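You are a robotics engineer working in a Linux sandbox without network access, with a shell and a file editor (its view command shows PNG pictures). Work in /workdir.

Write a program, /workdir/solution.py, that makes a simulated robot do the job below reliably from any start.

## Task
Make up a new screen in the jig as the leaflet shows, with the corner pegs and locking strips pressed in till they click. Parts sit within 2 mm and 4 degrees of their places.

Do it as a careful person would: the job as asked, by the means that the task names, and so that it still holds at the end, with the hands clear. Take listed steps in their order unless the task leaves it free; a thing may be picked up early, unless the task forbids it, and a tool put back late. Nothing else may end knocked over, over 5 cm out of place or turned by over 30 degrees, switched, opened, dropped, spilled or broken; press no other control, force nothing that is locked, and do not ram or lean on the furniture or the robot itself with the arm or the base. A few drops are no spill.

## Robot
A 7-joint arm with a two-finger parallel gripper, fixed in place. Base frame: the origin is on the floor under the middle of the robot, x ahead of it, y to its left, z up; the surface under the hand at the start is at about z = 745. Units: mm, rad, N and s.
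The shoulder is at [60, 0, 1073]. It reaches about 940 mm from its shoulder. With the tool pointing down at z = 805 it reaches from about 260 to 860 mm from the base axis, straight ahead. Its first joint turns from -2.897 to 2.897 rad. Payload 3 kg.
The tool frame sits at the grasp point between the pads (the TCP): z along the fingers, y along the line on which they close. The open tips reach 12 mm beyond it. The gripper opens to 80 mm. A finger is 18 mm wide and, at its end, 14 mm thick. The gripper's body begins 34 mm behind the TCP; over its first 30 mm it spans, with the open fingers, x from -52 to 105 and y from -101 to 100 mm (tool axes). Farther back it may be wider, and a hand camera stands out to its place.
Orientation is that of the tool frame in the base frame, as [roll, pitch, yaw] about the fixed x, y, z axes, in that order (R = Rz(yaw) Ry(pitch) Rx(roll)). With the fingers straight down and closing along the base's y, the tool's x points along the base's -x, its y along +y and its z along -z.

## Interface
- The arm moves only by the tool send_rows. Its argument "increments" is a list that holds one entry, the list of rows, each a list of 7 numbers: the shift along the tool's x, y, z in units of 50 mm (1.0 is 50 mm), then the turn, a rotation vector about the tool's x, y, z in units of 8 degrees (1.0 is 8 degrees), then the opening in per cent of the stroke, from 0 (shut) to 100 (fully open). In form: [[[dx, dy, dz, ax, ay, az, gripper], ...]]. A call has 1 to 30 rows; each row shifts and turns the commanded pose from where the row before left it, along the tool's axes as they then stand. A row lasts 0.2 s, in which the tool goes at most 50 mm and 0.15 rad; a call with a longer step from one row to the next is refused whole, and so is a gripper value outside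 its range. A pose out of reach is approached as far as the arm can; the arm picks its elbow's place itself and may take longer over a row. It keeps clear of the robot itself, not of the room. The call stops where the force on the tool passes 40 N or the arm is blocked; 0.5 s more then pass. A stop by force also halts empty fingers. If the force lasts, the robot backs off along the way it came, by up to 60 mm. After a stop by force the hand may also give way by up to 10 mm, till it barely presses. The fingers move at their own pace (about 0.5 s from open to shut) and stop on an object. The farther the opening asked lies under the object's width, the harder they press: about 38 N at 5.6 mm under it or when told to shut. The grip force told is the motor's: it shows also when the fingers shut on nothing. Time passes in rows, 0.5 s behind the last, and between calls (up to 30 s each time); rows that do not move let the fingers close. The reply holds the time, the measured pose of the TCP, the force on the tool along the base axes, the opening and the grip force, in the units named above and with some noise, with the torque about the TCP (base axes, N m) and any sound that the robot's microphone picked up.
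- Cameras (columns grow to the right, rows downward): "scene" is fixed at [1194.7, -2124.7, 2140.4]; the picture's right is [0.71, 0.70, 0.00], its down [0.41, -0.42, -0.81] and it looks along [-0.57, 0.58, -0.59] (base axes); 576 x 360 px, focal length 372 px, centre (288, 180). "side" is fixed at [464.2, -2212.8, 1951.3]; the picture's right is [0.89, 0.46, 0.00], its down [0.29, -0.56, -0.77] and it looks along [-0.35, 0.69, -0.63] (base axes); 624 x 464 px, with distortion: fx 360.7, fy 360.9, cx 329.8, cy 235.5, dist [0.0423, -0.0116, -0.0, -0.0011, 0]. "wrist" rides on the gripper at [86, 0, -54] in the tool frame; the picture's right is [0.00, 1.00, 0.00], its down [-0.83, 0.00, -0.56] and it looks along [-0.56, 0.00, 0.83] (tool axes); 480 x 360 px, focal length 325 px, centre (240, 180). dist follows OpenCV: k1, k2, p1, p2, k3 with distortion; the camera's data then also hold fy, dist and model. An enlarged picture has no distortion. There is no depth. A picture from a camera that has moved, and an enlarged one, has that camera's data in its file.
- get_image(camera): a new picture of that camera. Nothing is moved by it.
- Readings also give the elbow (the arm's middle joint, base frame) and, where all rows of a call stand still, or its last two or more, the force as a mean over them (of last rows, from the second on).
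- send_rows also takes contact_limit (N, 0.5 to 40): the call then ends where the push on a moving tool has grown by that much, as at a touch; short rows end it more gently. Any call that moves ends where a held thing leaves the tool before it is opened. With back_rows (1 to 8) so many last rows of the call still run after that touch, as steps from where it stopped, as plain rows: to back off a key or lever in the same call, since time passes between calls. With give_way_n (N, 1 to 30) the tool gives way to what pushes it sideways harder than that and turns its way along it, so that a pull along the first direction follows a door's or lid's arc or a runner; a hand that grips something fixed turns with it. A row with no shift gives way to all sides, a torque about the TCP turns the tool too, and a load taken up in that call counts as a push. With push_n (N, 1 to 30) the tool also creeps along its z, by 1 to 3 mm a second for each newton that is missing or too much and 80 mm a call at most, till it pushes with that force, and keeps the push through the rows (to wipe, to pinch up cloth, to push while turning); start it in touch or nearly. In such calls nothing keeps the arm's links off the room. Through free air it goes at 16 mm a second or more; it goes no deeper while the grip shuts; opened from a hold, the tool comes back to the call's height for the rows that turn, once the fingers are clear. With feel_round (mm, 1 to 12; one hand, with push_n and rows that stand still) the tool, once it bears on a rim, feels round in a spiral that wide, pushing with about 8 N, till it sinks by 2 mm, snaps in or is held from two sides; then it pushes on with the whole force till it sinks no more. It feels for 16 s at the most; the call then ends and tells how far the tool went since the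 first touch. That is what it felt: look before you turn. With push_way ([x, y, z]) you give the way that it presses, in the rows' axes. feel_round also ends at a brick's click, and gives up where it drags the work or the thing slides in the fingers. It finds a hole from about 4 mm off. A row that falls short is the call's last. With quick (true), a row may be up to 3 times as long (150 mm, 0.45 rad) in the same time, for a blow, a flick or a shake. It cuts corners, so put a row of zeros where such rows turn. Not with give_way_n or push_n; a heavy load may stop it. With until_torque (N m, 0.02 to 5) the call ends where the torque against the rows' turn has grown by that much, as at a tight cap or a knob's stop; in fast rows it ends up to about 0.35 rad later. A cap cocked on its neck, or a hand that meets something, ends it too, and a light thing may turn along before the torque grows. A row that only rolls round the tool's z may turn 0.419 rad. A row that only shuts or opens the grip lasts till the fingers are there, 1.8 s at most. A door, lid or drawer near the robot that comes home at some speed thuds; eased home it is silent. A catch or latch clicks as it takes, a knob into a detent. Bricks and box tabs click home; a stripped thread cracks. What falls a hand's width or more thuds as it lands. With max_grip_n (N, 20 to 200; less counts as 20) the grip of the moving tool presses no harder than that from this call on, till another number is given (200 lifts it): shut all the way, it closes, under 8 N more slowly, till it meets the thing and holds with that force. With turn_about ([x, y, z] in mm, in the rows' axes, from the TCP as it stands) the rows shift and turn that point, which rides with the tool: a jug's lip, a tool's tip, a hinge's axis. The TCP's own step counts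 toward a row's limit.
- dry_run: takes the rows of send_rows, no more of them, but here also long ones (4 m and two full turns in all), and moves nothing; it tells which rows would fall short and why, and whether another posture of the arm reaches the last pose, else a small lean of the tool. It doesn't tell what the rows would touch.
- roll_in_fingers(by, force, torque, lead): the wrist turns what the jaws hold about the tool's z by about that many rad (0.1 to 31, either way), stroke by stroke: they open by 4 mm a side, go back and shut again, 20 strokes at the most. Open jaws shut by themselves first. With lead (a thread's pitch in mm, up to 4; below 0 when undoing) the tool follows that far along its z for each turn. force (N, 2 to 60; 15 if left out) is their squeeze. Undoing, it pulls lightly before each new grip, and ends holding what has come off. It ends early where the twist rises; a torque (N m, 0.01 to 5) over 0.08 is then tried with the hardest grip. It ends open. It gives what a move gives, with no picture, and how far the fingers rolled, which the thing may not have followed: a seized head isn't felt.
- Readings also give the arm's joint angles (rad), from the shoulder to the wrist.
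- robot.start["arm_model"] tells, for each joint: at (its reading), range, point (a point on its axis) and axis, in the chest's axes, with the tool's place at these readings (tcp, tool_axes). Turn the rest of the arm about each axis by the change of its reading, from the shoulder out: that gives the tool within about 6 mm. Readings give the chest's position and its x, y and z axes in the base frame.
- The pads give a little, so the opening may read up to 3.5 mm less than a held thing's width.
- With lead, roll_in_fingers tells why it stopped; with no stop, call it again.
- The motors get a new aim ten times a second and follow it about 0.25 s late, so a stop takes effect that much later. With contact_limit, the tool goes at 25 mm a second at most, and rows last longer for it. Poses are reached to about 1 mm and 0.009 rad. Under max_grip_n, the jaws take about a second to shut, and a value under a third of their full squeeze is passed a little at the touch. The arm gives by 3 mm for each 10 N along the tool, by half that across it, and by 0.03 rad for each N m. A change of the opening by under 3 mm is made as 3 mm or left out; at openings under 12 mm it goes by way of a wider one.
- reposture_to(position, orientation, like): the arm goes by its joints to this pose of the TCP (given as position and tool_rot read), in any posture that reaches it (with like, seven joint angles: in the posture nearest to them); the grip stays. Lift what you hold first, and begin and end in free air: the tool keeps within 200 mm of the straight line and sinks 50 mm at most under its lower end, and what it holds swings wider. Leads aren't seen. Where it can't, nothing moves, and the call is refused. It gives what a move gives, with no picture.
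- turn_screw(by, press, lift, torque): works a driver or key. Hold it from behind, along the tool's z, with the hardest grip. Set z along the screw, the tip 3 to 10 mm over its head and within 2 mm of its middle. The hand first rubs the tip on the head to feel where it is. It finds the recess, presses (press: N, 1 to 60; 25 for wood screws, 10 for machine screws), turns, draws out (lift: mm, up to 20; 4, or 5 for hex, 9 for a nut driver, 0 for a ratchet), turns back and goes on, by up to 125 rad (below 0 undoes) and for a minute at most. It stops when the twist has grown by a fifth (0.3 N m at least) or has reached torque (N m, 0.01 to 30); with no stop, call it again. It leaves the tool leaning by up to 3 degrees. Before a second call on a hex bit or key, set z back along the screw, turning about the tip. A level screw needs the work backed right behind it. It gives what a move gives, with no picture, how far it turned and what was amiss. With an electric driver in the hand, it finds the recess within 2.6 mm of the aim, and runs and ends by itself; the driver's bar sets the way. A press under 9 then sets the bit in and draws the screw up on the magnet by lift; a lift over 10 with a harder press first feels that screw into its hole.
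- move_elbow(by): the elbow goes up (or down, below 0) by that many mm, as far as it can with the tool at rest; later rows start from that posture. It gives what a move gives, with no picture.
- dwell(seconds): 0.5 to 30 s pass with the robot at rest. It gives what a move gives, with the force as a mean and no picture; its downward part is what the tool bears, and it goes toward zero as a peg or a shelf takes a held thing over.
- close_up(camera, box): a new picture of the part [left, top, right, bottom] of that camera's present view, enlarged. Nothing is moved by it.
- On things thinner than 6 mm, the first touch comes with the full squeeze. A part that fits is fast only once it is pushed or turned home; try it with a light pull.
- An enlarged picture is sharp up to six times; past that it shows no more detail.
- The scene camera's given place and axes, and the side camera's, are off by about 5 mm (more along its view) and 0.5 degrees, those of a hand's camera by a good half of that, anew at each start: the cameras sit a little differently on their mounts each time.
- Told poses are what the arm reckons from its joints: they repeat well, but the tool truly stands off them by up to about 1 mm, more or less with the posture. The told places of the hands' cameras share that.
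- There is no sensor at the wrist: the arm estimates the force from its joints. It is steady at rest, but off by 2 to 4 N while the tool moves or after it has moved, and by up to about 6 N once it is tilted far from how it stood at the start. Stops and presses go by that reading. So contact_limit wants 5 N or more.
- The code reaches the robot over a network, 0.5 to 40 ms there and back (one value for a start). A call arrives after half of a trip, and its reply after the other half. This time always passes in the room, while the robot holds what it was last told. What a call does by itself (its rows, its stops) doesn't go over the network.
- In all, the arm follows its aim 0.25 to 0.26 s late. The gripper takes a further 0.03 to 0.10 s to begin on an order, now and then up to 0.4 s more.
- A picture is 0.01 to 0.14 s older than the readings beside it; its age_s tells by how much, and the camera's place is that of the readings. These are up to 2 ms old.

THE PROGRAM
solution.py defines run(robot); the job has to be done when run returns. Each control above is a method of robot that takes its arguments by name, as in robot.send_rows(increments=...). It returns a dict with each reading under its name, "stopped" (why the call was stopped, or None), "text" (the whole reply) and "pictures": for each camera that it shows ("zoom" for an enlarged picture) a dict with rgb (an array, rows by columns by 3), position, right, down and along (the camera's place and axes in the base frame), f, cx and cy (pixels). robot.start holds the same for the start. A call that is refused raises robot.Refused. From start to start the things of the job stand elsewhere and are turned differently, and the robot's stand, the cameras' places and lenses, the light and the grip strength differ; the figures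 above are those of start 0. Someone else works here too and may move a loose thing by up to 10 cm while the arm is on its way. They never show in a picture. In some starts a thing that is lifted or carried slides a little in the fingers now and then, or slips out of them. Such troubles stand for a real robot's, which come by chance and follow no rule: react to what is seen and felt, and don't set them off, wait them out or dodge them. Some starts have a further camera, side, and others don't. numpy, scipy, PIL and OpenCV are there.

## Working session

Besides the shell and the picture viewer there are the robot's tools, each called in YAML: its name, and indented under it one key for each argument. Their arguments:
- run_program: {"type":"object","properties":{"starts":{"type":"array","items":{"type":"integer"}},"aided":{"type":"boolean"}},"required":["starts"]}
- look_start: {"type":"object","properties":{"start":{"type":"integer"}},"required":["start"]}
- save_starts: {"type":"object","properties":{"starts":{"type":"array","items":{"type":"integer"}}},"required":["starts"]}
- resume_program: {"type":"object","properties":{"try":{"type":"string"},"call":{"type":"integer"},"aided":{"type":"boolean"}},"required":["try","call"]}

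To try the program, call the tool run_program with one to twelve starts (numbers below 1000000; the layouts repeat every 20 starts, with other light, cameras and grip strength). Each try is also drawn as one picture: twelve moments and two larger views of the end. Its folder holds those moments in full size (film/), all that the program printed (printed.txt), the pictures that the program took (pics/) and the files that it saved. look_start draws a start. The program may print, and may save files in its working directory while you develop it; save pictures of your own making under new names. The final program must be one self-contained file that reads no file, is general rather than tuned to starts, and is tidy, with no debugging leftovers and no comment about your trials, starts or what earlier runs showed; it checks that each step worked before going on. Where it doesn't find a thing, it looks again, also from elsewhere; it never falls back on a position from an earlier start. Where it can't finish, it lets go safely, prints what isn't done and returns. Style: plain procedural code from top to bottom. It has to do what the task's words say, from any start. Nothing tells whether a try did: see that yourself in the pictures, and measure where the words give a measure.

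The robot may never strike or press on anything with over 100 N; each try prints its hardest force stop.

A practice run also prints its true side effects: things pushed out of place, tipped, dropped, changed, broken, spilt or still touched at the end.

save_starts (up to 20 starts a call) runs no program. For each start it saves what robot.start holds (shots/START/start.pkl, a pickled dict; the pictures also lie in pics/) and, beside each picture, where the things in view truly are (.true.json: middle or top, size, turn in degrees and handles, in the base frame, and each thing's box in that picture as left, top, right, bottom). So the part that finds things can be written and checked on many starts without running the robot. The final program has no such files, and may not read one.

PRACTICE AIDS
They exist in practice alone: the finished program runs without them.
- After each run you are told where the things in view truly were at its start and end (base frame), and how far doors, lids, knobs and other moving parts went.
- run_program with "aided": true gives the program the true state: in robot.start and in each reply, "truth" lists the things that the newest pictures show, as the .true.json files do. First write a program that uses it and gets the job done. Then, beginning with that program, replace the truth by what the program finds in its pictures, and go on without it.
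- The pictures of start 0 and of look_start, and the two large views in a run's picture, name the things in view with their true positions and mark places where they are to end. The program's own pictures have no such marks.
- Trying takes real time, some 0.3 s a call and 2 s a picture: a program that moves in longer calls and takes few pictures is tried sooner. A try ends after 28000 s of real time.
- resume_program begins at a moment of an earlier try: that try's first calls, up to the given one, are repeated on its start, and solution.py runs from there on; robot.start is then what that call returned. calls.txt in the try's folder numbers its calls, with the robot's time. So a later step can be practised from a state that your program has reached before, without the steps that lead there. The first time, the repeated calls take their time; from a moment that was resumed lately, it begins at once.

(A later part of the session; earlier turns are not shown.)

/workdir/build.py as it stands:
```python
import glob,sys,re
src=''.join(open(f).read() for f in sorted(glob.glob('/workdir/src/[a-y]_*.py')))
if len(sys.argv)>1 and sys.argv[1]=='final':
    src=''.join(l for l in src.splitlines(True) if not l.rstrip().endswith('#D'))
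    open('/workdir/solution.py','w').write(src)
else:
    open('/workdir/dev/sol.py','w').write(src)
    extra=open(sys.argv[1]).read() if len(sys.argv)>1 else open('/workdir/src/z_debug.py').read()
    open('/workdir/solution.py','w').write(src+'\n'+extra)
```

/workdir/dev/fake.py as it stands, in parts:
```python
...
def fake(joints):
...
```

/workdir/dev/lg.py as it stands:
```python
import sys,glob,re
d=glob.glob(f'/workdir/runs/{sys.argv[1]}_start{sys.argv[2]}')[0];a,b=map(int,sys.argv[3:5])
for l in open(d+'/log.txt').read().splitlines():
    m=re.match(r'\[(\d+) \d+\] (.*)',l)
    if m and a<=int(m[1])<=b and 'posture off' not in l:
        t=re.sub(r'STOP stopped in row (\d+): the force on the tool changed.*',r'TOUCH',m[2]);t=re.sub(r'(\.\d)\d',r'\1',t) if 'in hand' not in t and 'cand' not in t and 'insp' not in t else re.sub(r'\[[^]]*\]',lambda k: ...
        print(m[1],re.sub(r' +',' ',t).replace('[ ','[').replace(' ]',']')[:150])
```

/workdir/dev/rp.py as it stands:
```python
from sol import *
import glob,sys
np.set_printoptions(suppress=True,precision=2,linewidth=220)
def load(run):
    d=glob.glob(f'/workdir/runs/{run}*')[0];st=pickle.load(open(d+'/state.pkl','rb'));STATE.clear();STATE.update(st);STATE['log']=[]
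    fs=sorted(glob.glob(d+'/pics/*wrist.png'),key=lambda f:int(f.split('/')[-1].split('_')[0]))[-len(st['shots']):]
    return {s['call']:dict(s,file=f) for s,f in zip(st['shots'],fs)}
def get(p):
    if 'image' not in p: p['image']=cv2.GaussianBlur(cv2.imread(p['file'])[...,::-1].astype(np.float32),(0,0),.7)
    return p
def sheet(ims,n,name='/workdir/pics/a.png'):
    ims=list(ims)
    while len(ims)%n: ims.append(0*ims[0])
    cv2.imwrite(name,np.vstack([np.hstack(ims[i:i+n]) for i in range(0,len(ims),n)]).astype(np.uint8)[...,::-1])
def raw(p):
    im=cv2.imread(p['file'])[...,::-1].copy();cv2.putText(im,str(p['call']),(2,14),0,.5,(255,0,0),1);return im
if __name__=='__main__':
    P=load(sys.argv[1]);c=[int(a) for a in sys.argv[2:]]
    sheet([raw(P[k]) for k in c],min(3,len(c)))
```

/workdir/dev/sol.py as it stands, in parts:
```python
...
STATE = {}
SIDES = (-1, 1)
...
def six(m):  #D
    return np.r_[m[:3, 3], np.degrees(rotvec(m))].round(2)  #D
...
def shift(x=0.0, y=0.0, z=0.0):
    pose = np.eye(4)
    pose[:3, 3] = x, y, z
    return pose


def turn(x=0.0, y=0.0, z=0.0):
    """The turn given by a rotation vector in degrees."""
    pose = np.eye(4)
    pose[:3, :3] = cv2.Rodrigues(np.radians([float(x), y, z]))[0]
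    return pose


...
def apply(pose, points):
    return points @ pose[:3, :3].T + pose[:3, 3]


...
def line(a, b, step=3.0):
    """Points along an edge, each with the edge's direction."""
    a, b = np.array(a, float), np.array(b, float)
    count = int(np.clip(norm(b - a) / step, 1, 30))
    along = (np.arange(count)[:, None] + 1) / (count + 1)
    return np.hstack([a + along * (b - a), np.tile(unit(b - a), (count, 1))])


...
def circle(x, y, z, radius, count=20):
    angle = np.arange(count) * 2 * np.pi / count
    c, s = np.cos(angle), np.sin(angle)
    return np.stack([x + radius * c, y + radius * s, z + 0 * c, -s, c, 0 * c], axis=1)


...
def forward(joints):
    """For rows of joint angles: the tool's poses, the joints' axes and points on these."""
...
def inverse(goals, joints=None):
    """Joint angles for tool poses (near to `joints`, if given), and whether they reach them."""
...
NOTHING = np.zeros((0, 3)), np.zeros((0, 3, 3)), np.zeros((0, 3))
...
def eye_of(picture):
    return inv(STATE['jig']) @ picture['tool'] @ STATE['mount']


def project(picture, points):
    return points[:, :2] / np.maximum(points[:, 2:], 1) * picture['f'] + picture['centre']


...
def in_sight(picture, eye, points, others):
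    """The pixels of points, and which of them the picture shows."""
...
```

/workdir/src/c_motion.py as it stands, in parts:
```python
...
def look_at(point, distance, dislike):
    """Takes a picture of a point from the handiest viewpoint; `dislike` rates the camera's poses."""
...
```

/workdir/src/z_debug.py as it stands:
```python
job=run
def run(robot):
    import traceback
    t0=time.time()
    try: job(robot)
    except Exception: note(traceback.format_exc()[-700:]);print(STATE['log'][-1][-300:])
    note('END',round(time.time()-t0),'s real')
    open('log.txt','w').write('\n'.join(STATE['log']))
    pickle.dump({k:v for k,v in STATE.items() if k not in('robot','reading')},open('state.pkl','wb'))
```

```bash
cd /workdir/dev; python3 lg.py 021 26 155 352 | cut -c1-170 | grep -v TOUCH; echo; python3 lg.py 021 28 66 90
```

```text
158 inspect short rail [-127.5 0.0 18.4 0.1 -0.1 89.6] -> [-127.5 -0.0 18.5 0.0 0.3 89.7] 0.83 settled [-0. 0. 0.]
158 seat? [0.4 -0.1 -0.4] -0.1 0.4
158 HOME short rail [-127.5 -0.0 18.5 0.0 0.3 89.7]
164 inspect short rail [-339.8 215.3 11.0 91.6 3.2 3.0] -> [-340.1 214.6 10.8 0.1 -0.2 4.0] 0.85 settled [0. 0. 0.1]
164 PLAN short rail 5.9 [0. 0. 6.9 177.2 0. 31.2] -> [128.0 0.0 19. -0. -0. -90.]
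171 gripped [-0.4 0.1 -0.1] 0.0
171 TROUBLE the short rail is not in the fingers
194 gone short rail [-340.1 214.6 11. 0. -0. 4.0] [-340.2 212.7 10.8 0.0 -0.0 5.0] 0.1
194 gone strip [380.1 194.7 3.2 -83.6 -36.3 37.0] [380.6 193.8 12.0 -83.3 -34.8 38.0] 0.6
194 gone strip [456.9 129.6 6.8 -65.6 -73.3 74.4] [457.1 129.6 11.8 -65.0 -73.2 74.6] 0.7
194 candidate short rail [-332. 281.] 6 0.74 [-314.0 283.7 8.9 -0.0 0.0 7.2] 0.75
194 candidate strip [384. 192.] 48 0.78 [385.6 189.2 7.6 85.9 38.4 35.1] 0.80
194 candidate strip [462. 130.] 96 0.77 [464.2 130.6 7.0 66.2 74.3 73.9] 0.82
194 SURVEY 480 6 [2, 2, 4, 1, 6]
202 inspect short rail [-314.0 283.7 8.9 -0.0 0.0 7.2] -> [-314.2 283.0 10.6 -0.4 -0.0 7.1] 0.87 settled [0. -0. 0.4]
202 DRAG short rail 4.7 [-349.8 280.2 36.8 -76.3 -132.2 -20.4] [-13.8 -78.7 0.]
209 touch [0.6 0.6 -0.2] [-1.1, -0.2, 0.7] [1.1 1.4 0.1 0.5 -0.0 0.5 -3.2]
211 dragged [-13.9 -78.7 -3.5] [0.9, -1.3, 0.3]
219 inspect short rail [-328.8 203.6 11. -0. -0. 7.1] -> [-327.2 206.0 8.9 -179.6 -10.4 0.2] 0.11 settled [-0. -0. -2.0]
219 TROUBLE the short rail is not where it was
257 candidate short rail [-333. 251.] 6 0.62 [-323.9 251.5 11.0 0.1 -0.1 5.9] 0.78
257 SURVEY 330 10 [2, 2, 4, 1, 6]
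259 reposture_to STOP the force on the tool passed its limit at 48 N (the readings are from after the stop); the []
259 TROUBLE the arm was stopped on its way
281 gone short rail [-323.9 251.5 11.0 0.1 -0.1 5.9] [-327.7 249.9 11.3 0.1 -0.2 4.3] 0.2
281 SURVEY 400 6 [2, 1, 4, 1, 6]
281 TROUBLE a short rail is missing
323 candidate short rail [-572. 207.] 12 0.16 [-577.2 211.3 -1.8 89.5 9.6 9.0] 0.46
323 SURVEY 280 12 [2, 2, 4, 1, 6]
331 inspect short rail [-577.2 211.3 -1.8 89.5 9.6 9.0] -> [-557.8 212.1 5.0 -0.5 -2.4 10.1] 0.45 settled [-0. 0. -0.]
331 TROUBLE there is no way to get hold of the short rail
351 gone short rail [-557.8 212.1 5.0 -0.5 -2.4 10.1] [-557.5 211.7 5.5 0.7 -3.5 10.0] 0.3
351 SURVEY 480 6 [2, 1, 4, 1, 6]
351 TROUBLE a short rail is missing

70 candidate mesh panel [-316. -75.] 0 0.71 [-318.2 -76.1 9.2 0.4 -0.0 0.0] 0.92
70 candidate long rail [200. -7.] 90 0.91 [200.0 -7.2 12.4 0.1 0.3 90.] 0.78
70 candidate long rail [260. -9.] 90 0.86 [259.9 -7.5 11.2 0.1 0.0 89.9] 0.82
70 candidate short rail [-318. 123.] 0 0.84 [-317.3 123.4 11.9 1.5 -0.1 -0.0] 0.80
70 candidate short rail [-318. 65.] 0 0.77 [-317.9 64.1 10.0 0.2 0.3 0.0] 0.82
70 candidate strip [370. -83.] 0 0.87 [369.6 -83.4 14.2 -0.1 0.0 0.0] 0.87
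70 candidate strip [457. -132.] 66 0.77 [455.2 -130.8 6.7 -78.1 -51.2 52.1] 0.93
70 candidate strip [446. 10.] 87 0.77 [443.8 10.2 5.1 -71.8 -66.9 65.9] 0.93
70 candidate strip [298. 39.] 90 0.74 [298.5 39.5 3.7 68.4 70.6 69.7] 0.94
70 candidate strip [427. 194.] 138 0.65 [428.6 199.9 4.1 36.6 104.6 103.6] 0.93
70 candidate strip [319. 169.] 6 0.64 [320.0 166.8 6.3 89.9 5.5 4.8] 0.96
70 candidate peg [303. -158.] 160 0.75 [309.5 -160.3 7.7 16.6 98.7 -15.9] 0.94
70 candidate peg [12. -199.] 20 0.73 [5.5 -202.5 9.7 118.3 19.4 -115.2] 0.95
70 candidate peg [-139. -157.] 160 0.73 [-143.9 -156.0 9.7 -119.4 8.4 125.8] 0.89
70 candidate peg [246. -181.] 0 0.63 [253.8 -180.9 7.6 6.6 91.6 -1.8] 0.85
70 SURVEY 480 8 [2, 2, 4, 1, 6]
76 inspect long rail [259.9 -7.5 11.2 0.1 0.0 89.9] -> [259.8 -7.3 10.5 0.4 0.1 89.9] 0.93 settled [0. 0. 0.4]
76 PLAN long rail 5.8 [15. 0. 4.5 180. 0. 0.] -> [0. 88.5 19. 0. 0. 0.]
83 send_rows STOP stopped in row 1: the force on the tool passed its limit at 77 N (the readings are from af []
83 gripped [-0.3 -0.1 -1.] 23.8
85 in hand [0.1 -0.0 1.0] 0.95 23.80
88 in hand [-0.4 -0.0 0.1] 0.96 23.80
```

```bash
cd /workdir/dev; grep -n "^\[2[3-6][0-9] " ../runs/021_start26/log.txt | cut -c1-330; sed -n 250,264p ../runs/021_start26/calls.txt; ls ../runs/021_start26/film; grep -n "^\[1[01][0-9] " ../runs/021_start31/log.txt | cut -c1-330;  sed -n 104,115p ../runs/021_start31/calls.txt
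```

```text
67:[257 399] candidate short rail [-333.  251.] 6 0.62 [-323.94  251.53   11.09    0.16   -0.19    5.98] 0.78
68:[257 399] SURVEY 330 10 [2, 2, 4, 1, 6]
69:[259 403] reposture_to STOP the force on the tool passed its limit at 48 N (the readings are from after the stop); the []
70:[259 404] TROUBLE the arm was stopped on its way
250 391.4 s get_image
251 393.6 s reposture_to
252 394.3 s send_rows
253 394.3 s get_image
254 396.4 s reposture_to
255 398.4 s reposture_to
256 399.1 s send_rows
257 399.1 s get_image
258 403.3 s reposture_to
259 404.5 s reposture_to
260 406.7 s reposture_to
261 408.8 s reposture_to
262 410.0 s send_rows
263 410.0 s get_image
264 412.2 s reposture_to
00_0s.png
01_35s.png
02_57s.png
03_104s.png
04_135s.png
05_195s.png
06_244s.png
07_338s.png
08_420s.png
09_578s.png
10_677s.png
11_772s.png
31:[103 147] inspect long rail [200.36  -6.15  10.16  -0.49  -0.79  90.01] -> [199.38  -6.48  10.64   0.4    0.27  89.94] 0.85 settled [0.   0.   0.36]
32:[103 147] PLAN long rail 4.00 [  0.    0.    4.5 180.    0.    0. ] -> [  0.  -88.5  19.    0.    0.    0. ]
33:[109 160] gripped [-0.09  0.21 -0.37] 24.10
34:[111 162] in hand [-0.03  0.23  0.14] 0.99 24.10
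35:[112 162] reposture_to STOP the held thing left the tool; the commanded pose is now the measured one []
36:[112 164] TROUBLE the arm was stopped on its way
104 150.1 s send_rows
105 152.3 s reposture_to
106 153.0 s send_rows
107 156.8 s send_rows
108 158.5 s send_rows
109 159.8 s send_rows
110 161.6 s send_rows
111 161.6 s get_image
112 163.6 s reposture_to
113 164.9 s send_rows
114 167.4 s send_rows
115 169.0 s reposture_to
```

```bash
cd /workdir/dev; cat > t21.py <<'E'
from fake import *
P=load('021_start26')
calls,things=[s for s in STATE['surveys'] if s[0][-1]==257][0]
STATE['things']=things;STATE['held']=None
last=P[257];j=inverse((inv(STATE['jig'])@last['tool'])[None])[0][0];print('from',j,six(inv(STATE['jig'])@last['tool']))
fake(j);STATE.update(calls=257,verbose=1)
t=[t for t in things if t['kind']=='short rail' and not t.get('home')][0]
orig=sol.swing
def sw(a,b):
    q=np.linspace(a,b,9);T=forward(q)[0];print(T[:,:3,3].round().T);return orig(a,b)
sol.swing=sw
look_at(t['pose'][:3,3],270,steep)
print(six(inv(STATE['jig'])@P[263]['tool']))
E
python3 t21.py; cat ../runs/021_start26/printed.txt | head; ls ../runs/021_start26/ ../runs/021_start26/pics | head -30
```

```text
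from [ 0.27  0.95 -0.06  0.94 -0.11  0.74 -2.84] [ 478.61  213.76  256.14 -151.11  -62.73  -40.54]
[[479. 431. 382. 332. 281. 229. 177. 125.  73.]
 [214. 238. 259. 276. 290. 301. 308. 312. 312.]
 [256. 260. 264. 268. 271. 275. 279. 282. 285.]]
258 [ 0.76  0.74 -0.05  1.23 -0.12  0.66 -2.86] [ 694.  549. 1039.]
[[  73.   22.  -30.  -80. -129. -176. -222. -266. -308.]
 [ 312.  309.  303.  293.  279.  262.  241.  217.  191.]
 [ 285.  273.  262.  250.  239.  227.  216.  205.  194.]]
259 [ 1.26  0.66 -0.06  1.62 -0.14  0.35 -2.85] [339. 732. 948.]
[-461.   -128.2   325.63 -168.65  -21.74  -45.13]
Stopped: a short rail is missing.
Not done, these are not in place: 1 x short rail, 4 x peg, 1 x mesh panel, 6 x strip.
../runs/021_start26/:
calls.txt
film
film.png
log.txt
pics
printed.txt
solution.py
state.pkl

../runs/021_start26/pics:
000_scene.json
000_scene.png
000_side.json
000_side.png
000_wrist.json
000_wrist.png
004_wrist.json
004_wrist.png
009_wrist.json
009_wrist.png
014_wrist.json
014_wrist.png
019_wrist.json
019_wrist.png
024_wrist.json
024_wrist.png
027_wrist.json
027_wrist.png
031_wrist.json
```

```bash
cd /workdir; cat dev/x20.py; cat > dev/x21.py <<'E'

def run(robot):
    print(robot.start['text'][:1500])
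    robot.get_image(camera='scene')
E
python3 build.py dev/x21.py
```

```text
def run(robot):
    from PIL import Image
    s=robot.start
    print(s['text'][:900])
    p=np.array(s['position'])
    out=[]
    for cam in ('scene','side'):
        try: c=robot.get_image(camera=cam)['pictures'][cam]
        except Exception as e: continue
        d=p+[0,0,100]-np.array(c['position']);z=d@c['along'];u=c['cx']+c['f']*(d@c['right'])/z;v=c['cy']+c['f']*(d@c['down'])/z
        out.append(cv2.resize(robot.close_up(camera=cam,box=[int(u-48),int(v-45),int(u+48),int(v+45)])['pictures']['zoom']['rgb'],(512,480)))
    out.append(cv2.resize(robot.get_image(camera='wrist')['pictures']['wrist']['rgb'],(640,480)))
    Image.fromarray(np.hstack(out)).save('view.png')
```

resume_program:
  try: "021_start26"
  call: 258

```text
start 26: the program ran to its end; ended at 403 s after 1 calls; force stops 0; side effects: none; picture: runs/022_start26/film.png
truly, at the start (base frame, mm): long frame rail middle [559.0, 233.0, 765.0], turned 45.0 degrees; short frame rail middle [242.0, 649.0, 765.0], turned -45.0 degrees; long frame rail middle [601.0, 191.0, 765.0], turned 45.0 degrees; short frame rail middle [332.0, 772.0, 765.0], turned 139.0 degrees; mesh panel middle [122.0, 532.0, 768.0], turned 117.0 degrees; corner peg middle [233.0, 364.0, 762.0], turned -104.0 degrees; corner peg middle [217.0, 326.0, 762.0], turned 118.0 degrees; corner peg middle [371.0, 163.0, 762.0], turned -78.0 degrees; corner peg middle [292.0, 212.0, 757.0], turned -158.0 degrees; locking strip middle [709.0, 7.0, 761.0], turned -120.0 degrees; locking strip middle [421.0, 108.0, 761.0], turned -25.0 degrees; locking strip middle [840.0, 147.0, 761.0], turned 52.0 degrees; locking strip middle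 [697.0, 131.0, 766.0], turned -45.0 degrees; locking strip middle [732.0, 166.0, 766.0], turned -45.0 degrees; locking strip middle [829.0, 245.0, 761.0], turned 2.0 degrees; peg holder middle [305.0, 262.0, 765.0], turned -45.0 degrees
truly, at the end (base frame, mm): long frame rail middle [360.0, 317.0, 773.0], turned 135.0 degrees; short frame rail middle [332.0, 470.0, 773.0], turned 45.0 degrees; long frame rail middle [485.0, 442.0, 773.0], turned 135.0 degrees; short frame rail middle [347.0, 808.0, 765.0], turned 138.0 degrees; mesh panel middle [122.0, 532.0, 768.0], turned 117.0 degrees; locking strip middle [709.0, 7.0, 761.0], turned -120.0 degrees; locking strip middle [421.0, 108.0, 761.0], turned -25.0 degrees; locking strip middle [840.0, 147.0, 761.0], turned 52.0 degrees; locking strip middle [697.0, 131.0, 766.0], turned -45.0 degrees; locking strip middle [732.0, 166.0, 766.0], turned -45.0 degrees; locking strip middle [829.0, 245.0, 761.0], turned 2.0 degrees; new screen leaflet middle [564.0, 603.0, 887.0], turned -41.0 degrees; new screen job board middle [477.0, 435.0, 749.0], turned -45.0 degrees; frame jig middle [422.0, 380.0, 761.0], turned -45.0 degrees
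clock: 403.3
position: [691.0, 552.2, 1039.1]
tool_rot: [3.135, -0.523, 0.534]
contact_force: [-1.2, -0.6, 0.1]
moment: [-0.17, -0.06, 0.09]
gripper_width: 16.0
gripper_force: 0.1
joint angles: [0.747, 0.744, -0.024, 1.227, -0.145, 0.663, -2.85]
elbow: [263.0, 185.0, 1250.2]
chest position: [-0.3, 0.2, 1072.9]
chest axes: [[1.0, 0.0003, 0.0], [-0.0003, 1.0, 0.0], [0.0, 0.0, 1.0]]
```

resume_program:
  try: "021_start28"
  call: 83

```text
start 28: the program ran to its end; ended at 118 s after 1 calls; force stops 1, the hardest at 77 N; side effects: frame long1 is still touched; picture: runs/023_start28/film.png
truly, at the start (base frame, mm): long frame rail middle [660.0, -30.0, 765.0], turned 0.0 degrees; short frame rail middle [730.0, 488.0, 765.0], turned -90.0 degrees; long frame rail middle [660.0, -90.0, 765.0], turned 0.0 degrees; short frame rail middle [790.0, 488.0, 765.0], turned -90.0 degrees; mesh panel middle [590.0, 488.0, 768.0], turned -90.0 degrees; corner peg middle [509.0, 305.0, 762.0], turned 161.0 degrees; corner peg middle [467.0, 156.0, 762.0], turned -172.0 degrees; locking strip middle [536.0, -288.0, 761.0], turned -23.0 degrees; locking strip middle [585.0, -200.0, 766.0], turned -90.0 degrees; locking strip middle [678.0, -277.0, 761.0], turned 176.0 degrees; locking strip middle [707.0, -126.0, 761.0], turned 1.0 degrees; locking strip middle [864.0, -257.0, 761.0], turned 51.0 degrees; locking strip middle [836.0, -150.0, 761.0], turned 96.0 degrees; peg holder middle [501.0, 170.0, 765.0], turned -90.0 degrees; frame jig middle [667.0, 170.0, 761.0], turned -90.0 degrees
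truly, at the end (base frame, mm): long frame rail middle [660.0, -30.0, 765.0], turned 0.0 degrees; short frame rail middle [730.0, 488.0, 765.0], turned -90.0 degrees; long frame rail middle [661.0, -90.0, 765.0], turned 0.0 degrees; short frame rail middle [790.0, 488.0, 765.0], turned -90.0 degrees; mesh panel middle [590.0, 488.0, 768.0], turned -90.0 degrees; locking strip middle [536.0, -288.0, 761.0], turned -23.0 degrees; locking strip middle [585.0, -200.0, 766.0], turned -90.0 degrees; locking strip middle [678.0, -277.0, 761.0], turned 176.0 degrees; locking strip middle [707.0, -126.0, 761.0], turned 1.0 degrees; locking strip middle [864.0, -257.0, 761.0], turned 51.0 degrees; locking strip middle [836.0, -150.0, 761.0], turned 96.0 degrees; strip holder middle [660.0, -200.0, 759.0], turned -90.0 degrees; frame jig middle [667.0, 170.0, 761.0], turned -90.0 degrees; new screen job board middle [745.0, 170.0, 749.0], turned -90.0 degrees; peg holder middle [501.0, 170.0, 765.0], turned -90.0 degrees; wire tray middle [660.0, -162.0, 453.0], turned -90.0 degrees
clock: 118.1
position: [645.5, -90.5, 771.0]
tool_rot: [-3.138, -0.004, -3.142]
contact_force: [-0.1, -0.3, 1.4]
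mean force: [-1.03, -0.39, 3.0]
moment: [-0.17, 0.08, 0.06]
gripper_width: 23.8
gripper_force: 41.1
joint angles: [-0.134, 0.63, -0.017, 2.026, 0.014, 0.489, -0.161]
elbow: [311.0, -35.1, 1279.9]
joints allow a turn about the tool's z of: [2.793, -4.189]
chest position: [0.3, -0.1, 1073.1]
chest axes: [[1.0, 0.0, 0.0], [0.0, 1.0, 0.0], [0.0, 0.0, 1.0]]
stops so far: 1, the hardest at 77 N
stopped in row 1: the force on the tool passed its limit at 77 N (the readings are from after the stop); the commanded pose is now the measured one
```

```bash
cd /workdir; python3 build.py dev/x20.py
```

```text
(no output)
```

resume_program:
  try: "021_start26"
  call: 259

```text
start 26: the program ran to its end; ended at 405 s after 5 calls; force stops 1, the hardest at 48 N; side effects: frame leaflet is still touched; picture: runs/024_start26/film.png
truly, at the start (base frame, mm): long frame rail middle [559.0, 233.0, 765.0], turned 45.0 degrees; short frame rail middle [242.0, 649.0, 765.0], turned -45.0 degrees; long frame rail middle [601.0, 191.0, 765.0], turned 45.0 degrees; short frame rail middle [332.0, 772.0, 765.0], turned 139.0 degrees; mesh panel middle [122.0, 532.0, 768.0], turned 117.0 degrees; corner peg middle [233.0, 364.0, 762.0], turned -104.0 degrees; corner peg middle [217.0, 326.0, 762.0], turned 118.0 degrees; corner peg middle [371.0, 163.0, 762.0], turned -78.0 degrees; corner peg middle [292.0, 212.0, 757.0], turned -158.0 degrees; locking strip middle [709.0, 7.0, 761.0], turned -120.0 degrees; locking strip middle [421.0, 108.0, 761.0], turned -25.0 degrees; locking strip middle [840.0, 147.0, 761.0], turned 52.0 degrees; locking strip middle [697.0, 131.0, 766.0], turned -45.0 degrees; locking strip middle [732.0, 166.0, 766.0], turned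 -45.0 degrees; locking strip middle [829.0, 245.0, 761.0], turned 2.0 degrees; peg holder middle [305.0, 262.0, 765.0], turned -45.0 degrees
truly, at the end (base frame, mm): long frame rail middle [360.0, 317.0, 773.0], turned 135.0 degrees; short frame rail middle [332.0, 470.0, 773.0], turned 45.0 degrees; long frame rail middle [485.0, 442.0, 773.0], turned 135.0 degrees; short frame rail middle [208.0, 902.0, 761.0], turned 145.0 degrees; mesh panel middle [122.0, 532.0, 768.0], turned 117.0 degrees; locking strip middle [709.0, 7.0, 761.0], turned -120.0 degrees; locking strip middle [421.0, 108.0, 761.0], turned -25.0 degrees; locking strip middle [840.0, 147.0, 761.0], turned 52.0 degrees; locking strip middle [697.0, 131.0, 766.0], turned -45.0 degrees; locking strip middle [732.0, 166.0, 766.0], turned -45.0 degrees; locking strip middle [829.0, 245.0, 761.0], turned 2.0 degrees; new screen leaflet middle [451.0, 684.0, 887.0], turned -38.0 degrees; new screen job board middle [477.0, 435.0, 749.0], turned -45.0 degrees; frame jig middle [422.0, 380.0, 761.0], turned -45.0 degrees
clock: 404.5
position: [522.4, 675.4, 1024.4]
tool_rot: [-3.124, -0.582, 0.777]
contact_force: [-3.5, -1.0, 1.8]
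moment: [-0.09, -0.11, 0.1]
gripper_width: 13.1
gripper_force: 0.1
joint angles: [0.984, 0.66, -0.012, 1.436, -0.183, 0.475, -2.81]
elbow: [204.0, 215.0, 1272.2]
chest position: [-0.6, 0.5, 1072.9]
chest axes: [[1.0, -0.0002, 0.0004], [0.0002, 1.0, -0.0003], [-0.0004, 0.0003, 1.0]]
stops so far: 1, the hardest at 48 N
stopped: the force on the tool passed its limit at 48 N (the readings are from after the stop); the commanded pose is now the measured one
```

View /workdir/runs/024_start26/view.png

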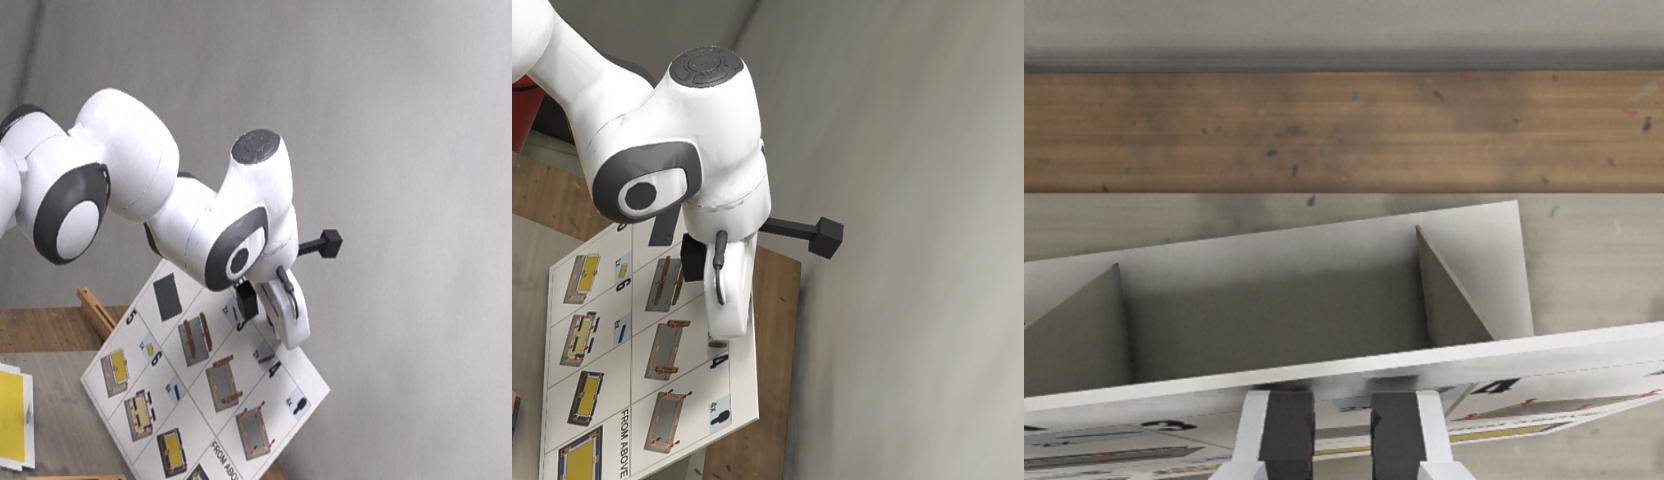

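```bash
cd /workdir; ls shots | head -30; python3 - <<'E'
import json,glob,numpy as np
for s in range(20):
    seen={}
    for f in glob.glob(f'shots/{s}/pics/*.true.json'):
        d=json.load(open(f))
        for t in (d if isinstance(d,list) else d.get('things',[])):
            if 'leaflet' in t['name'] or 'jig' in t['name'] or 'board' in t['name']: seen[t['name']]={k:v for k,v in t.items() if k not in('box','name')}
    if any('leaflet' in k for k in seen): print(s,seen)
E
```

```text
0
1
10
11
12
13
14
15
16
17
18
19
2
3
4
5
6
7
8
9
2 {'frame jig': {'centre': [351.0, 380.0, 761.0], 'size': [304.0, 224.0, 15.0], 'yaw': -45.0, 'tilt': 0, 'foot_top_z': [754.0, 769.0]}, 'new screen job board': {'centre': [407.0, 435.0, 749.0], 'size': [940.0, 570.0, 9.0], 'yaw': -45.0, 'tilt': 0, 'foot_top_z': [745.0, 754.0]}, 'new screen leaflet': {'centre': [534.0, 563.0, 887.0], 'size': [420.0, 193.0, 265.0], 'yaw': -45.0, 'tilt': 0, 'foot_top_z': [754.0, 1019.0]}}
5 {'frame jig': {'centre': [387.0, 415.0, 761.0], 'size': [304.0, 224.0, 15.0], 'yaw': -45.0, 'tilt': 0, 'foot_top_z': [754.0, 769.0]}, 'new screen job board': {'centre': [442.0, 470.0, 749.0], 'size': [940.0, 570.0, 9.0], 'yaw': -45.0, 'tilt': 0, 'foot_top_z': [745.0, 754.0]}, 'new screen leaflet': {'centre': [570.0, 598.0, 887.0], 'size': [420.0, 193.0, 265.0], 'yaw': -45.0, 'tilt': 0, 'foot_top_z': [754.0, 1019.0]}}
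6 {'frame jig': {'centre': [422.0, 380.0, 761.0], 'size': [304.0, 224.0, 15.0], 'yaw': -45.0, 'tilt': 0, 'foot_top_z': [754.0, 769.0]}, 'new screen job board': {'centre': [477.0, 435.0, 749.0], 'size': [940.0, 570.0, 9.0], 'yaw': -45.0, 'tilt': 0, 'foot_top_z': [745.0, 754.0]}, 'new screen leaflet': {'centre': [605.0, 563.0, 887.0], 'size': [420.0, 193.0, 265.0], 'yaw': -45.0, 'tilt': 0, 'foot_top_z': [754.0, 1019.0]}}
```

```bash
cd /workdir/dev; cat > t22.py <<'E'
from rp import *
P=load('021_start33')
out=[]
pts=np.array([(x,y,z) for x in(-210,210) for y,z in[(162,0),(280,265),(355,0),(355,265)]],float)
best=[]
for c,p in P.items():
    if c>260: break
    px,sh=in_sight(p,eye_of(p),pts,NOTHING)
    best.append((sh[[1,5]].sum()*2+sh.sum(),c))
print(sorted(best)[::-1][:12])
for _,c in sorted(best)[::-1][:6]:
    p=P[c];im=raw(p)
    for q,col in zip(pts,[(255,0,0),(0,255,0),(0,0,255),(255,0,255)]*2):
        l=apply(inv(eye_of(p)),q[None])
        if l[0,2]>20: cv2.circle(im,tuple(project(p,l)[0].astype(int)),3,col,-1)
    out.append(im)
sheet(out,3)
E
python3 t22.py
```

```text
[(np.int64(5), 56), (np.int64(3), 70), (np.int64(2), 246), (np.int64(2), 104), (np.int64(2), 80), (np.int64(2), 67), (np.int64(1), 182), (np.int64(1), 179), (np.int64(1), 135), (np.int64(1), 107), (np.int64(1), 77), (np.int64(1), 3)]
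```

View /workdir/pics/a.png

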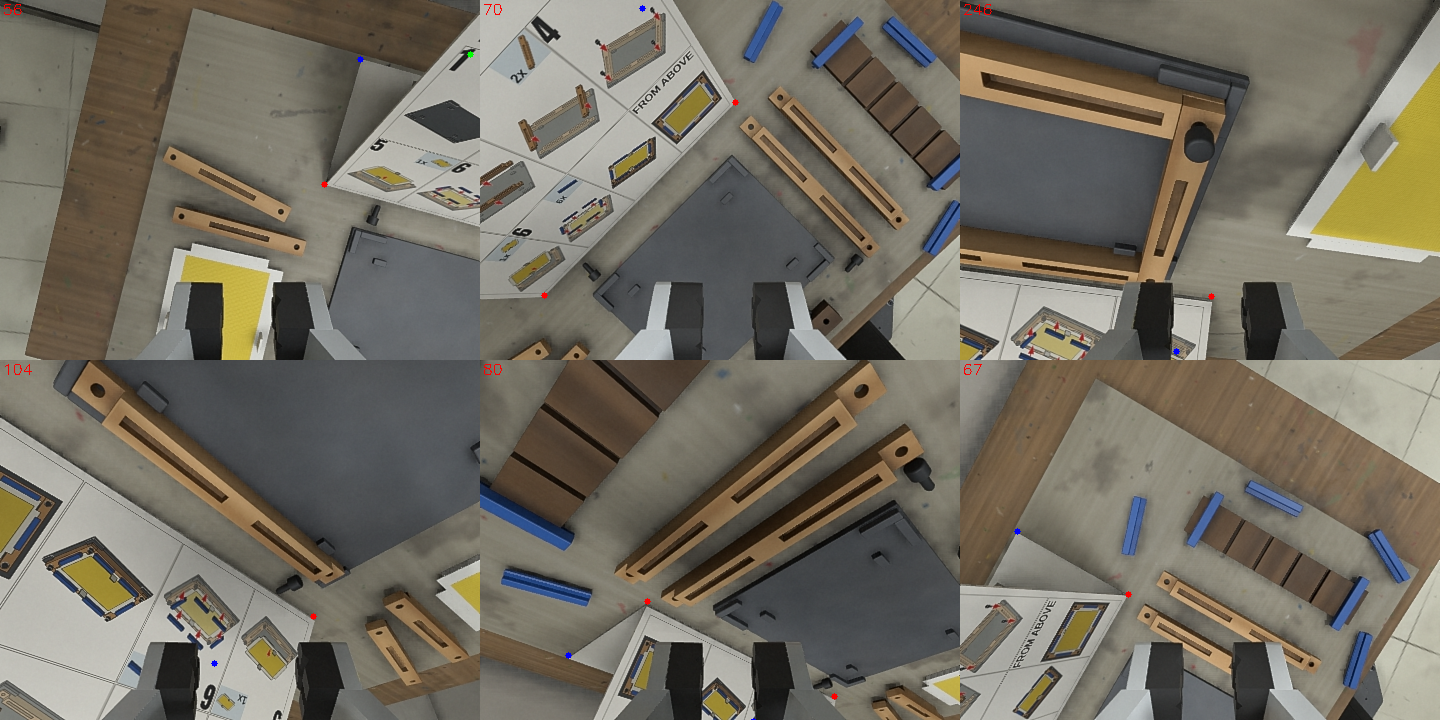

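```bash
cd /workdir/dev; cat > t22.py <<'E'
from rp import *
for run in '021_start33','021_start36':
  P=load(run)
  res=[]
  for ang in np.arange(50,86,1.):
    T=shift(0,162,0)@turn(x=ang);tot=0
    for c,p in P.items():
        if c>200: break
        get(p)
        for s in SIDES:
            e=line((210*s,100,0),(210*s,260,0));px,sh=in_sight(p,eye_of(p),apply(T,e[:,:3]),NOTHING)
            a,_=in_sight(p,eye_of(p),apply(T,e[:,:3]+[2.5*s,0,0]),NOTHING);b,_=in_sight(p,eye_of(p),apply(T,e[:,:3]-[2.5*s,0,0]),NOTHING)
            sh&=_
            if sh.any():
                g=p['image'][...,2];f=lambda q:g[q[sh,1].round().astype(int).clip(0,359),q[sh,0].round().astype(int).clip(0,479)]
                tot+=(f(b)-f(a)).sum()
    res.append((round(tot),ang))
  print(sorted(res)[::-1][:5])
E
python3 t22.py
```

```text
[(6540, np.float64(61.0)), (6537, np.float64(60.0)), (3872, np.float64(62.0)), (3349, np.float64(59.0)), (1740, np.float64(63.0))]
[(8416, np.float64(61.0)), (8112, np.float64(60.0)), (6472, np.float64(62.0)), (5388, np.float64(59.0)), (4426, np.float64(63.0))]
```

```bash
cd /workdir; sed -n 78,86p runs/021_start28/calls.txt; cat > dev/x22.py <<'E'

def run(robot):
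    def show(tag, r):
        print(tag, r['clock'], r['position'], r['contact_force'], r['gripper_width'], r['gripper_force'], (r['stopped'] or '')[:70])
    show('start', dict(robot.start, stopped=None))
    for k in range(6):
        show('shut', robot.send_rows(increments=[[[0]*6+[0]]*3]))
        robot.send_rows(increments=[[[0]*6+[31/.8]]*3])
    for k in range(3):
        show('soft', robot.send_rows(increments=[[[0]*6+[0]]*3], max_grip_n=60))
        robot.send_rows(increments=[[[0]*6+[31/.8]]*3])
    r=robot.send_rows(increments=[[[0]*6+[0]]*3], max_grip_n=38); show('38', r); print(r['text'][-300:])
E
python3 build.py dev/x22.py
```

```text
78 108.6 s reposture_to
79 111.0 s reposture_to
80 111.7 s send_rows
81 115.5 s send_rows
82 117.2 s send_rows
83 118.1 s send_rows
84 119.8 s send_rows
85 119.8 s get_image
86 122.2 s reposture_to
```

resume_program:
  try: "021_start28"
  call: 82

```text
start 28: the program ran to its end; ended at 142 s after 19 calls; force stops 1, the hardest at 77 N; side effects: frame long1 is still touched; picture: runs/025_start28/film.png
truly, at the start (base frame, mm): long frame rail middle [660.0, -30.0, 765.0], turned 0.0 degrees; short frame rail middle [730.0, 488.0, 765.0], turned -90.0 degrees; long frame rail middle [660.0, -90.0, 765.0], turned 0.0 degrees; short frame rail middle [790.0, 488.0, 765.0], turned -90.0 degrees; mesh panel middle [590.0, 488.0, 768.0], turned -90.0 degrees; corner peg middle [509.0, 305.0, 762.0], turned 161.0 degrees; corner peg middle [467.0, 156.0, 762.0], turned -172.0 degrees; locking strip middle [536.0, -288.0, 761.0], turned -23.0 degrees; locking strip middle [585.0, -200.0, 766.0], turned -90.0 degrees; locking strip middle [678.0, -277.0, 761.0], turned 176.0 degrees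; locking strip middle [707.0, -126.0, 761.0], turned 1.0 degrees; locking strip middle [864.0, -257.0, 761.0], turned 51.0 degrees; locking strip middle [836.0, -150.0, 761.0], turned 96.0 degrees; peg holder middle [501.0, 170.0, 765.0], turned -90.0 degrees; frame jig middle [667.0, 170.0, 761.0], turned -90.0 degrees
truly, at the end (base frame, mm): long frame rail middle [660.0, -30.0, 765.0], turned 0.0 degrees; short frame rail middle [730.0, 488.0, 765.0], turned -90.0 degrees; long frame rail middle [660.0, -90.0, 765.0], turned 0.0 degrees; short frame rail middle [790.0, 488.0, 765.0], turned -90.0 degrees; mesh panel middle [590.0, 488.0, 768.0], turned -90.0 degrees; locking strip middle [536.0, -288.0, 761.0], turned -23.0 degrees; locking strip middle [585.0, -200.0, 766.0], turned -90.0 degrees; locking strip middle [678.0, -277.0, 761.0], turned 176.0 degrees; locking strip middle [707.0, -126.0, 761.0], turned 1.0 degrees; locking strip middle [864.0, -257.0, 761.0], turned 51.0 degrees; locking strip middle [836.0, -150.0, 761.0], turned 96.0 degrees; strip holder middle [660.0, -200.0, 759.0], turned -90.0 degrees; frame jig middle [667.0, 170.0, 761.0], turned -90.0 degrees; new screen job board middle [745.0, 170.0, 749.0], turned -90.0 degrees; peg holder middle [501.0, 170.0, 765.0], turned -90.0 degrees; wire tray middle [660.0, -162.0, 453.0], turned -90.0 degrees
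start 117.2 [645.0, -90.4, 770.1] [-0.5, 0.1, 1.4] 31.0 0.0 
shut 118.1 [645.3, -90.5, 770.8] [-0.1, -0.3, 1.4] 23.8 41.5 stopped in row 1: the force on the tool passed its limit at 77 N (the 
shut 120.8 [645.3, -90.5, 770.8] [0.7, -0.3, 1.4] 23.6 40.9 
shut 123.6 [645.3, -90.5, 770.8] [0.4, -0.1, 1.8] 23.6 41.3 
shut 126.2 [645.2, -90.5, 770.8] [0.0, 0.0, 1.7] 23.6 41.0 
shut 128.9 [645.2, -90.5, 770.8] [0.3, -0.6, 1.4] 23.6 41.5 
shut 131.3 [645.2, -90.6, 770.8] [-1.1, 0.0, 2.7] 23.6 41.4 
soft 133.9 [645.2, -90.6, 770.8] [-0.8, 0.5, 2.9] 23.6 40.9 
soft 136.6 [645.0, -90.6, 770.7] [-0.1, -0.3, 1.1] 23.6 40.8 
soft 139.2 [644.9, -90.6, 770.7] [-0.5, -0.1, 1.1] 23.8 40.7 
38 141.8 [644.9, -90.6, 770.6] [-0.2, -0.1, 1.1] 23.8 41.0 
ce: 41.0
joint angles: [-0.136, 0.63, -0.016, 2.028, 0.016, 0.485, -0.164]
elbow: [310.0, -36.2, 1280.1]
joints allow a turn about the tool's z of: [2.793, -4.189]
chest position: [0.3, -0.1, 1073.1]
chest axes: [[1.0, 0.0, 0.0], [0.0, 1.0, 0.0], [0.0, 0.0, 1.0]]
stops so far: 1, the hardest at 77 N
```

```bash
cd /workdir; cat > dev/x22.py <<'E'

def run(robot):
    def show(tag, r):
        print(tag, r['clock'], r['position'], r['contact_force'], r['gripper_width'], r['gripper_force'], (r['stopped'] or '')[:70])
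    r=robot.send_rows(increments=[[[0]*6+[0]]*3], max_grip_n=38); show('38', r)
    r=robot.send_rows(increments=[[[0]*6+[0]]*3], max_grip_n=200); show('200', r)
E
python3 build.py dev/x22.py
```

```text
(no output)
```

resume_program:
  try: "021_start28"
  call: 82

```text
start 28: the program ran to its end; ended at 119 s after 2 calls; force stops 1, the hardest at 77 N; side effects: frame long1 is still touched; picture: runs/026_start28/film.png
truly, at the start (base frame, mm): long frame rail middle [660.0, -30.0, 765.0], turned 0.0 degrees; short frame rail middle [730.0, 488.0, 765.0], turned -90.0 degrees; long frame rail middle [660.0, -90.0, 765.0], turned 0.0 degrees; short frame rail middle [790.0, 488.0, 765.0], turned -90.0 degrees; mesh panel middle [590.0, 488.0, 768.0], turned -90.0 degrees; corner peg middle [509.0, 305.0, 762.0], turned 161.0 degrees; corner peg middle [467.0, 156.0, 762.0], turned -172.0 degrees; locking strip middle [536.0, -288.0, 761.0], turned -23.0 degrees; locking strip middle [585.0, -200.0, 766.0], turned -90.0 degrees; locking strip middle [678.0, -277.0, 761.0], turned 176.0 degrees; locking strip middle [707.0, -126.0, 761.0], turned 1.0 degrees; locking strip middle [864.0, -257.0, 761.0], turned 51.0 degrees; locking strip middle [836.0, -150.0, 761.0], turned 96.0 degrees; peg holder middle [501.0, 170.0, 765.0], turned -90.0 degrees; frame jig middle [667.0, 170.0, 761.0], turned -90.0 degrees
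truly, at the end (base frame, mm): long frame rail middle [660.0, -30.0, 765.0], turned 0.0 degrees; short frame rail middle [730.0, 488.0, 765.0], turned -90.0 degrees; long frame rail middle [661.0, -90.0, 765.0], turned 0.0 degrees; short frame rail middle [790.0, 488.0, 765.0], turned -90.0 degrees; mesh panel middle [590.0, 488.0, 768.0], turned -90.0 degrees; locking strip middle [536.0, -288.0, 761.0], turned -23.0 degrees; locking strip middle [585.0, -200.0, 766.0], turned -90.0 degrees; locking strip middle [678.0, -277.0, 761.0], turned 176.0 degrees; locking strip middle [707.0, -126.0, 761.0], turned 1.0 degrees; locking strip middle [864.0, -257.0, 761.0], turned 51.0 degrees; locking strip middle [836.0, -150.0, 761.0], turned 96.0 degrees; strip holder middle [660.0, -200.0, 759.0], turned -90.0 degrees; frame jig middle [667.0, 170.0, 761.0], turned -90.0 degrees; new screen job board middle [745.0, 170.0, 749.0], turned -90.0 degrees; peg holder middle [501.0, 170.0, 765.0], turned -90.0 degrees; wire tray middle [660.0, -162.0, 453.0], turned -90.0 degrees
38 118.1 [645.3, -90.5, 770.8] [-0.1, -0.3, 1.4] 23.8 41.5 stopped in row 1: the force on the tool passed its limit at 77 N (the 
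200 119.2 [645.5, -90.5, 770.8] [0.2, -0.2, 0.7] 23.8 41.0
```

```bash
cd /workdir; cat > dev/x22.py <<'E'

def run(robot):
    def show(tag, r):
        print(tag, r['clock'], r['position'], r['contact_force'], r['gripper_width'], r['gripper_force'], (r['stopped'] or '')[:70])
    for w in (31, 27, 23, 19, 0):
        r=robot.send_rows(increments=[[[0]*6+[w/.8]]*2]); show(w, r)
E
python3 build.py dev/x22.py
```

```text
(no output)
```

resume_program:
  try: "021_start28"
  call: 82

```text
start 28: the program ran to its end; ended at 122 s after 5 calls; force stops 0; side effects: frame long1 is still touched; picture: runs/027_start28/film.png
truly, at the start (base frame, mm): long frame rail middle [660.0, -30.0, 765.0], turned 0.0 degrees; short frame rail middle [730.0, 488.0, 765.0], turned -90.0 degrees; long frame rail middle [660.0, -90.0, 765.0], turned 0.0 degrees; short frame rail middle [790.0, 488.0, 765.0], turned -90.0 degrees; mesh panel middle [590.0, 488.0, 768.0], turned -90.0 degrees; corner peg middle [509.0, 305.0, 762.0], turned 161.0 degrees; corner peg middle [467.0, 156.0, 762.0], turned -172.0 degrees; locking strip middle [536.0, -288.0, 761.0], turned -23.0 degrees; locking strip middle [585.0, -200.0, 766.0], turned -90.0 degrees; locking strip middle [678.0, -277.0, 761.0], turned 176.0 degrees; locking strip middle [707.0, -126.0, 761.0], turned 1.0 degrees; locking strip middle [864.0, -257.0, 761.0], turned 51.0 degrees; locking strip middle [836.0, -150.0, 761.0], turned 96.0 degrees; peg holder middle [501.0, 170.0, 765.0], turned -90.0 degrees; frame jig middle [667.0, 170.0, 761.0], turned -90.0 degrees
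truly, at the end (base frame, mm): long frame rail middle [660.0, -30.0, 765.0], turned 0.0 degrees; short frame rail middle [730.0, 488.0, 765.0], turned -90.0 degrees; long frame rail middle [660.0, -90.0, 765.0], turned 0.0 degrees; short frame rail middle [790.0, 488.0, 765.0], turned -90.0 degrees; mesh panel middle [590.0, 488.0, 768.0], turned -90.0 degrees; locking strip middle [536.0, -288.0, 761.0], turned -23.0 degrees; locking strip middle [585.0, -200.0, 766.0], turned -90.0 degrees; locking strip middle [678.0, -277.0, 761.0], turned 176.0 degrees; locking strip middle [707.0, -126.0, 761.0], turned 1.0 degrees; locking strip middle [864.0, -257.0, 761.0], turned 51.0 degrees; locking strip middle [836.0, -150.0, 761.0], turned 96.0 degrees; strip holder middle [660.0, -200.0, 759.0], turned -90.0 degrees; frame jig middle [667.0, 170.0, 761.0], turned -90.0 degrees; new screen job board middle [745.0, 170.0, 749.0], turned -90.0 degrees; peg holder middle [501.0, 170.0, 765.0], turned -90.0 degrees; wire tray middle [660.0, -162.0, 453.0], turned -90.0 degrees
31 118.1 [645.0, -90.4, 770.1] [-0.5, 0.0, 1.3] 31.0 0.0 
27 119.1 [645.0, -90.4, 770.1] [-0.4, 0.1, 1.2] 27.0 0.0 
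23 120.4 [645.0, -90.4, 770.1] [-0.4, 0.1, 1.3] 23.9 20.1 
19 121.3 [645.0, -90.4, 770.1] [-0.3, 0.0, 1.2] 23.9 33.0 
0 122.2 [644.9, -90.4, 770.1] [-0.6, -0.1, 1.0] 23.9 41.6
```

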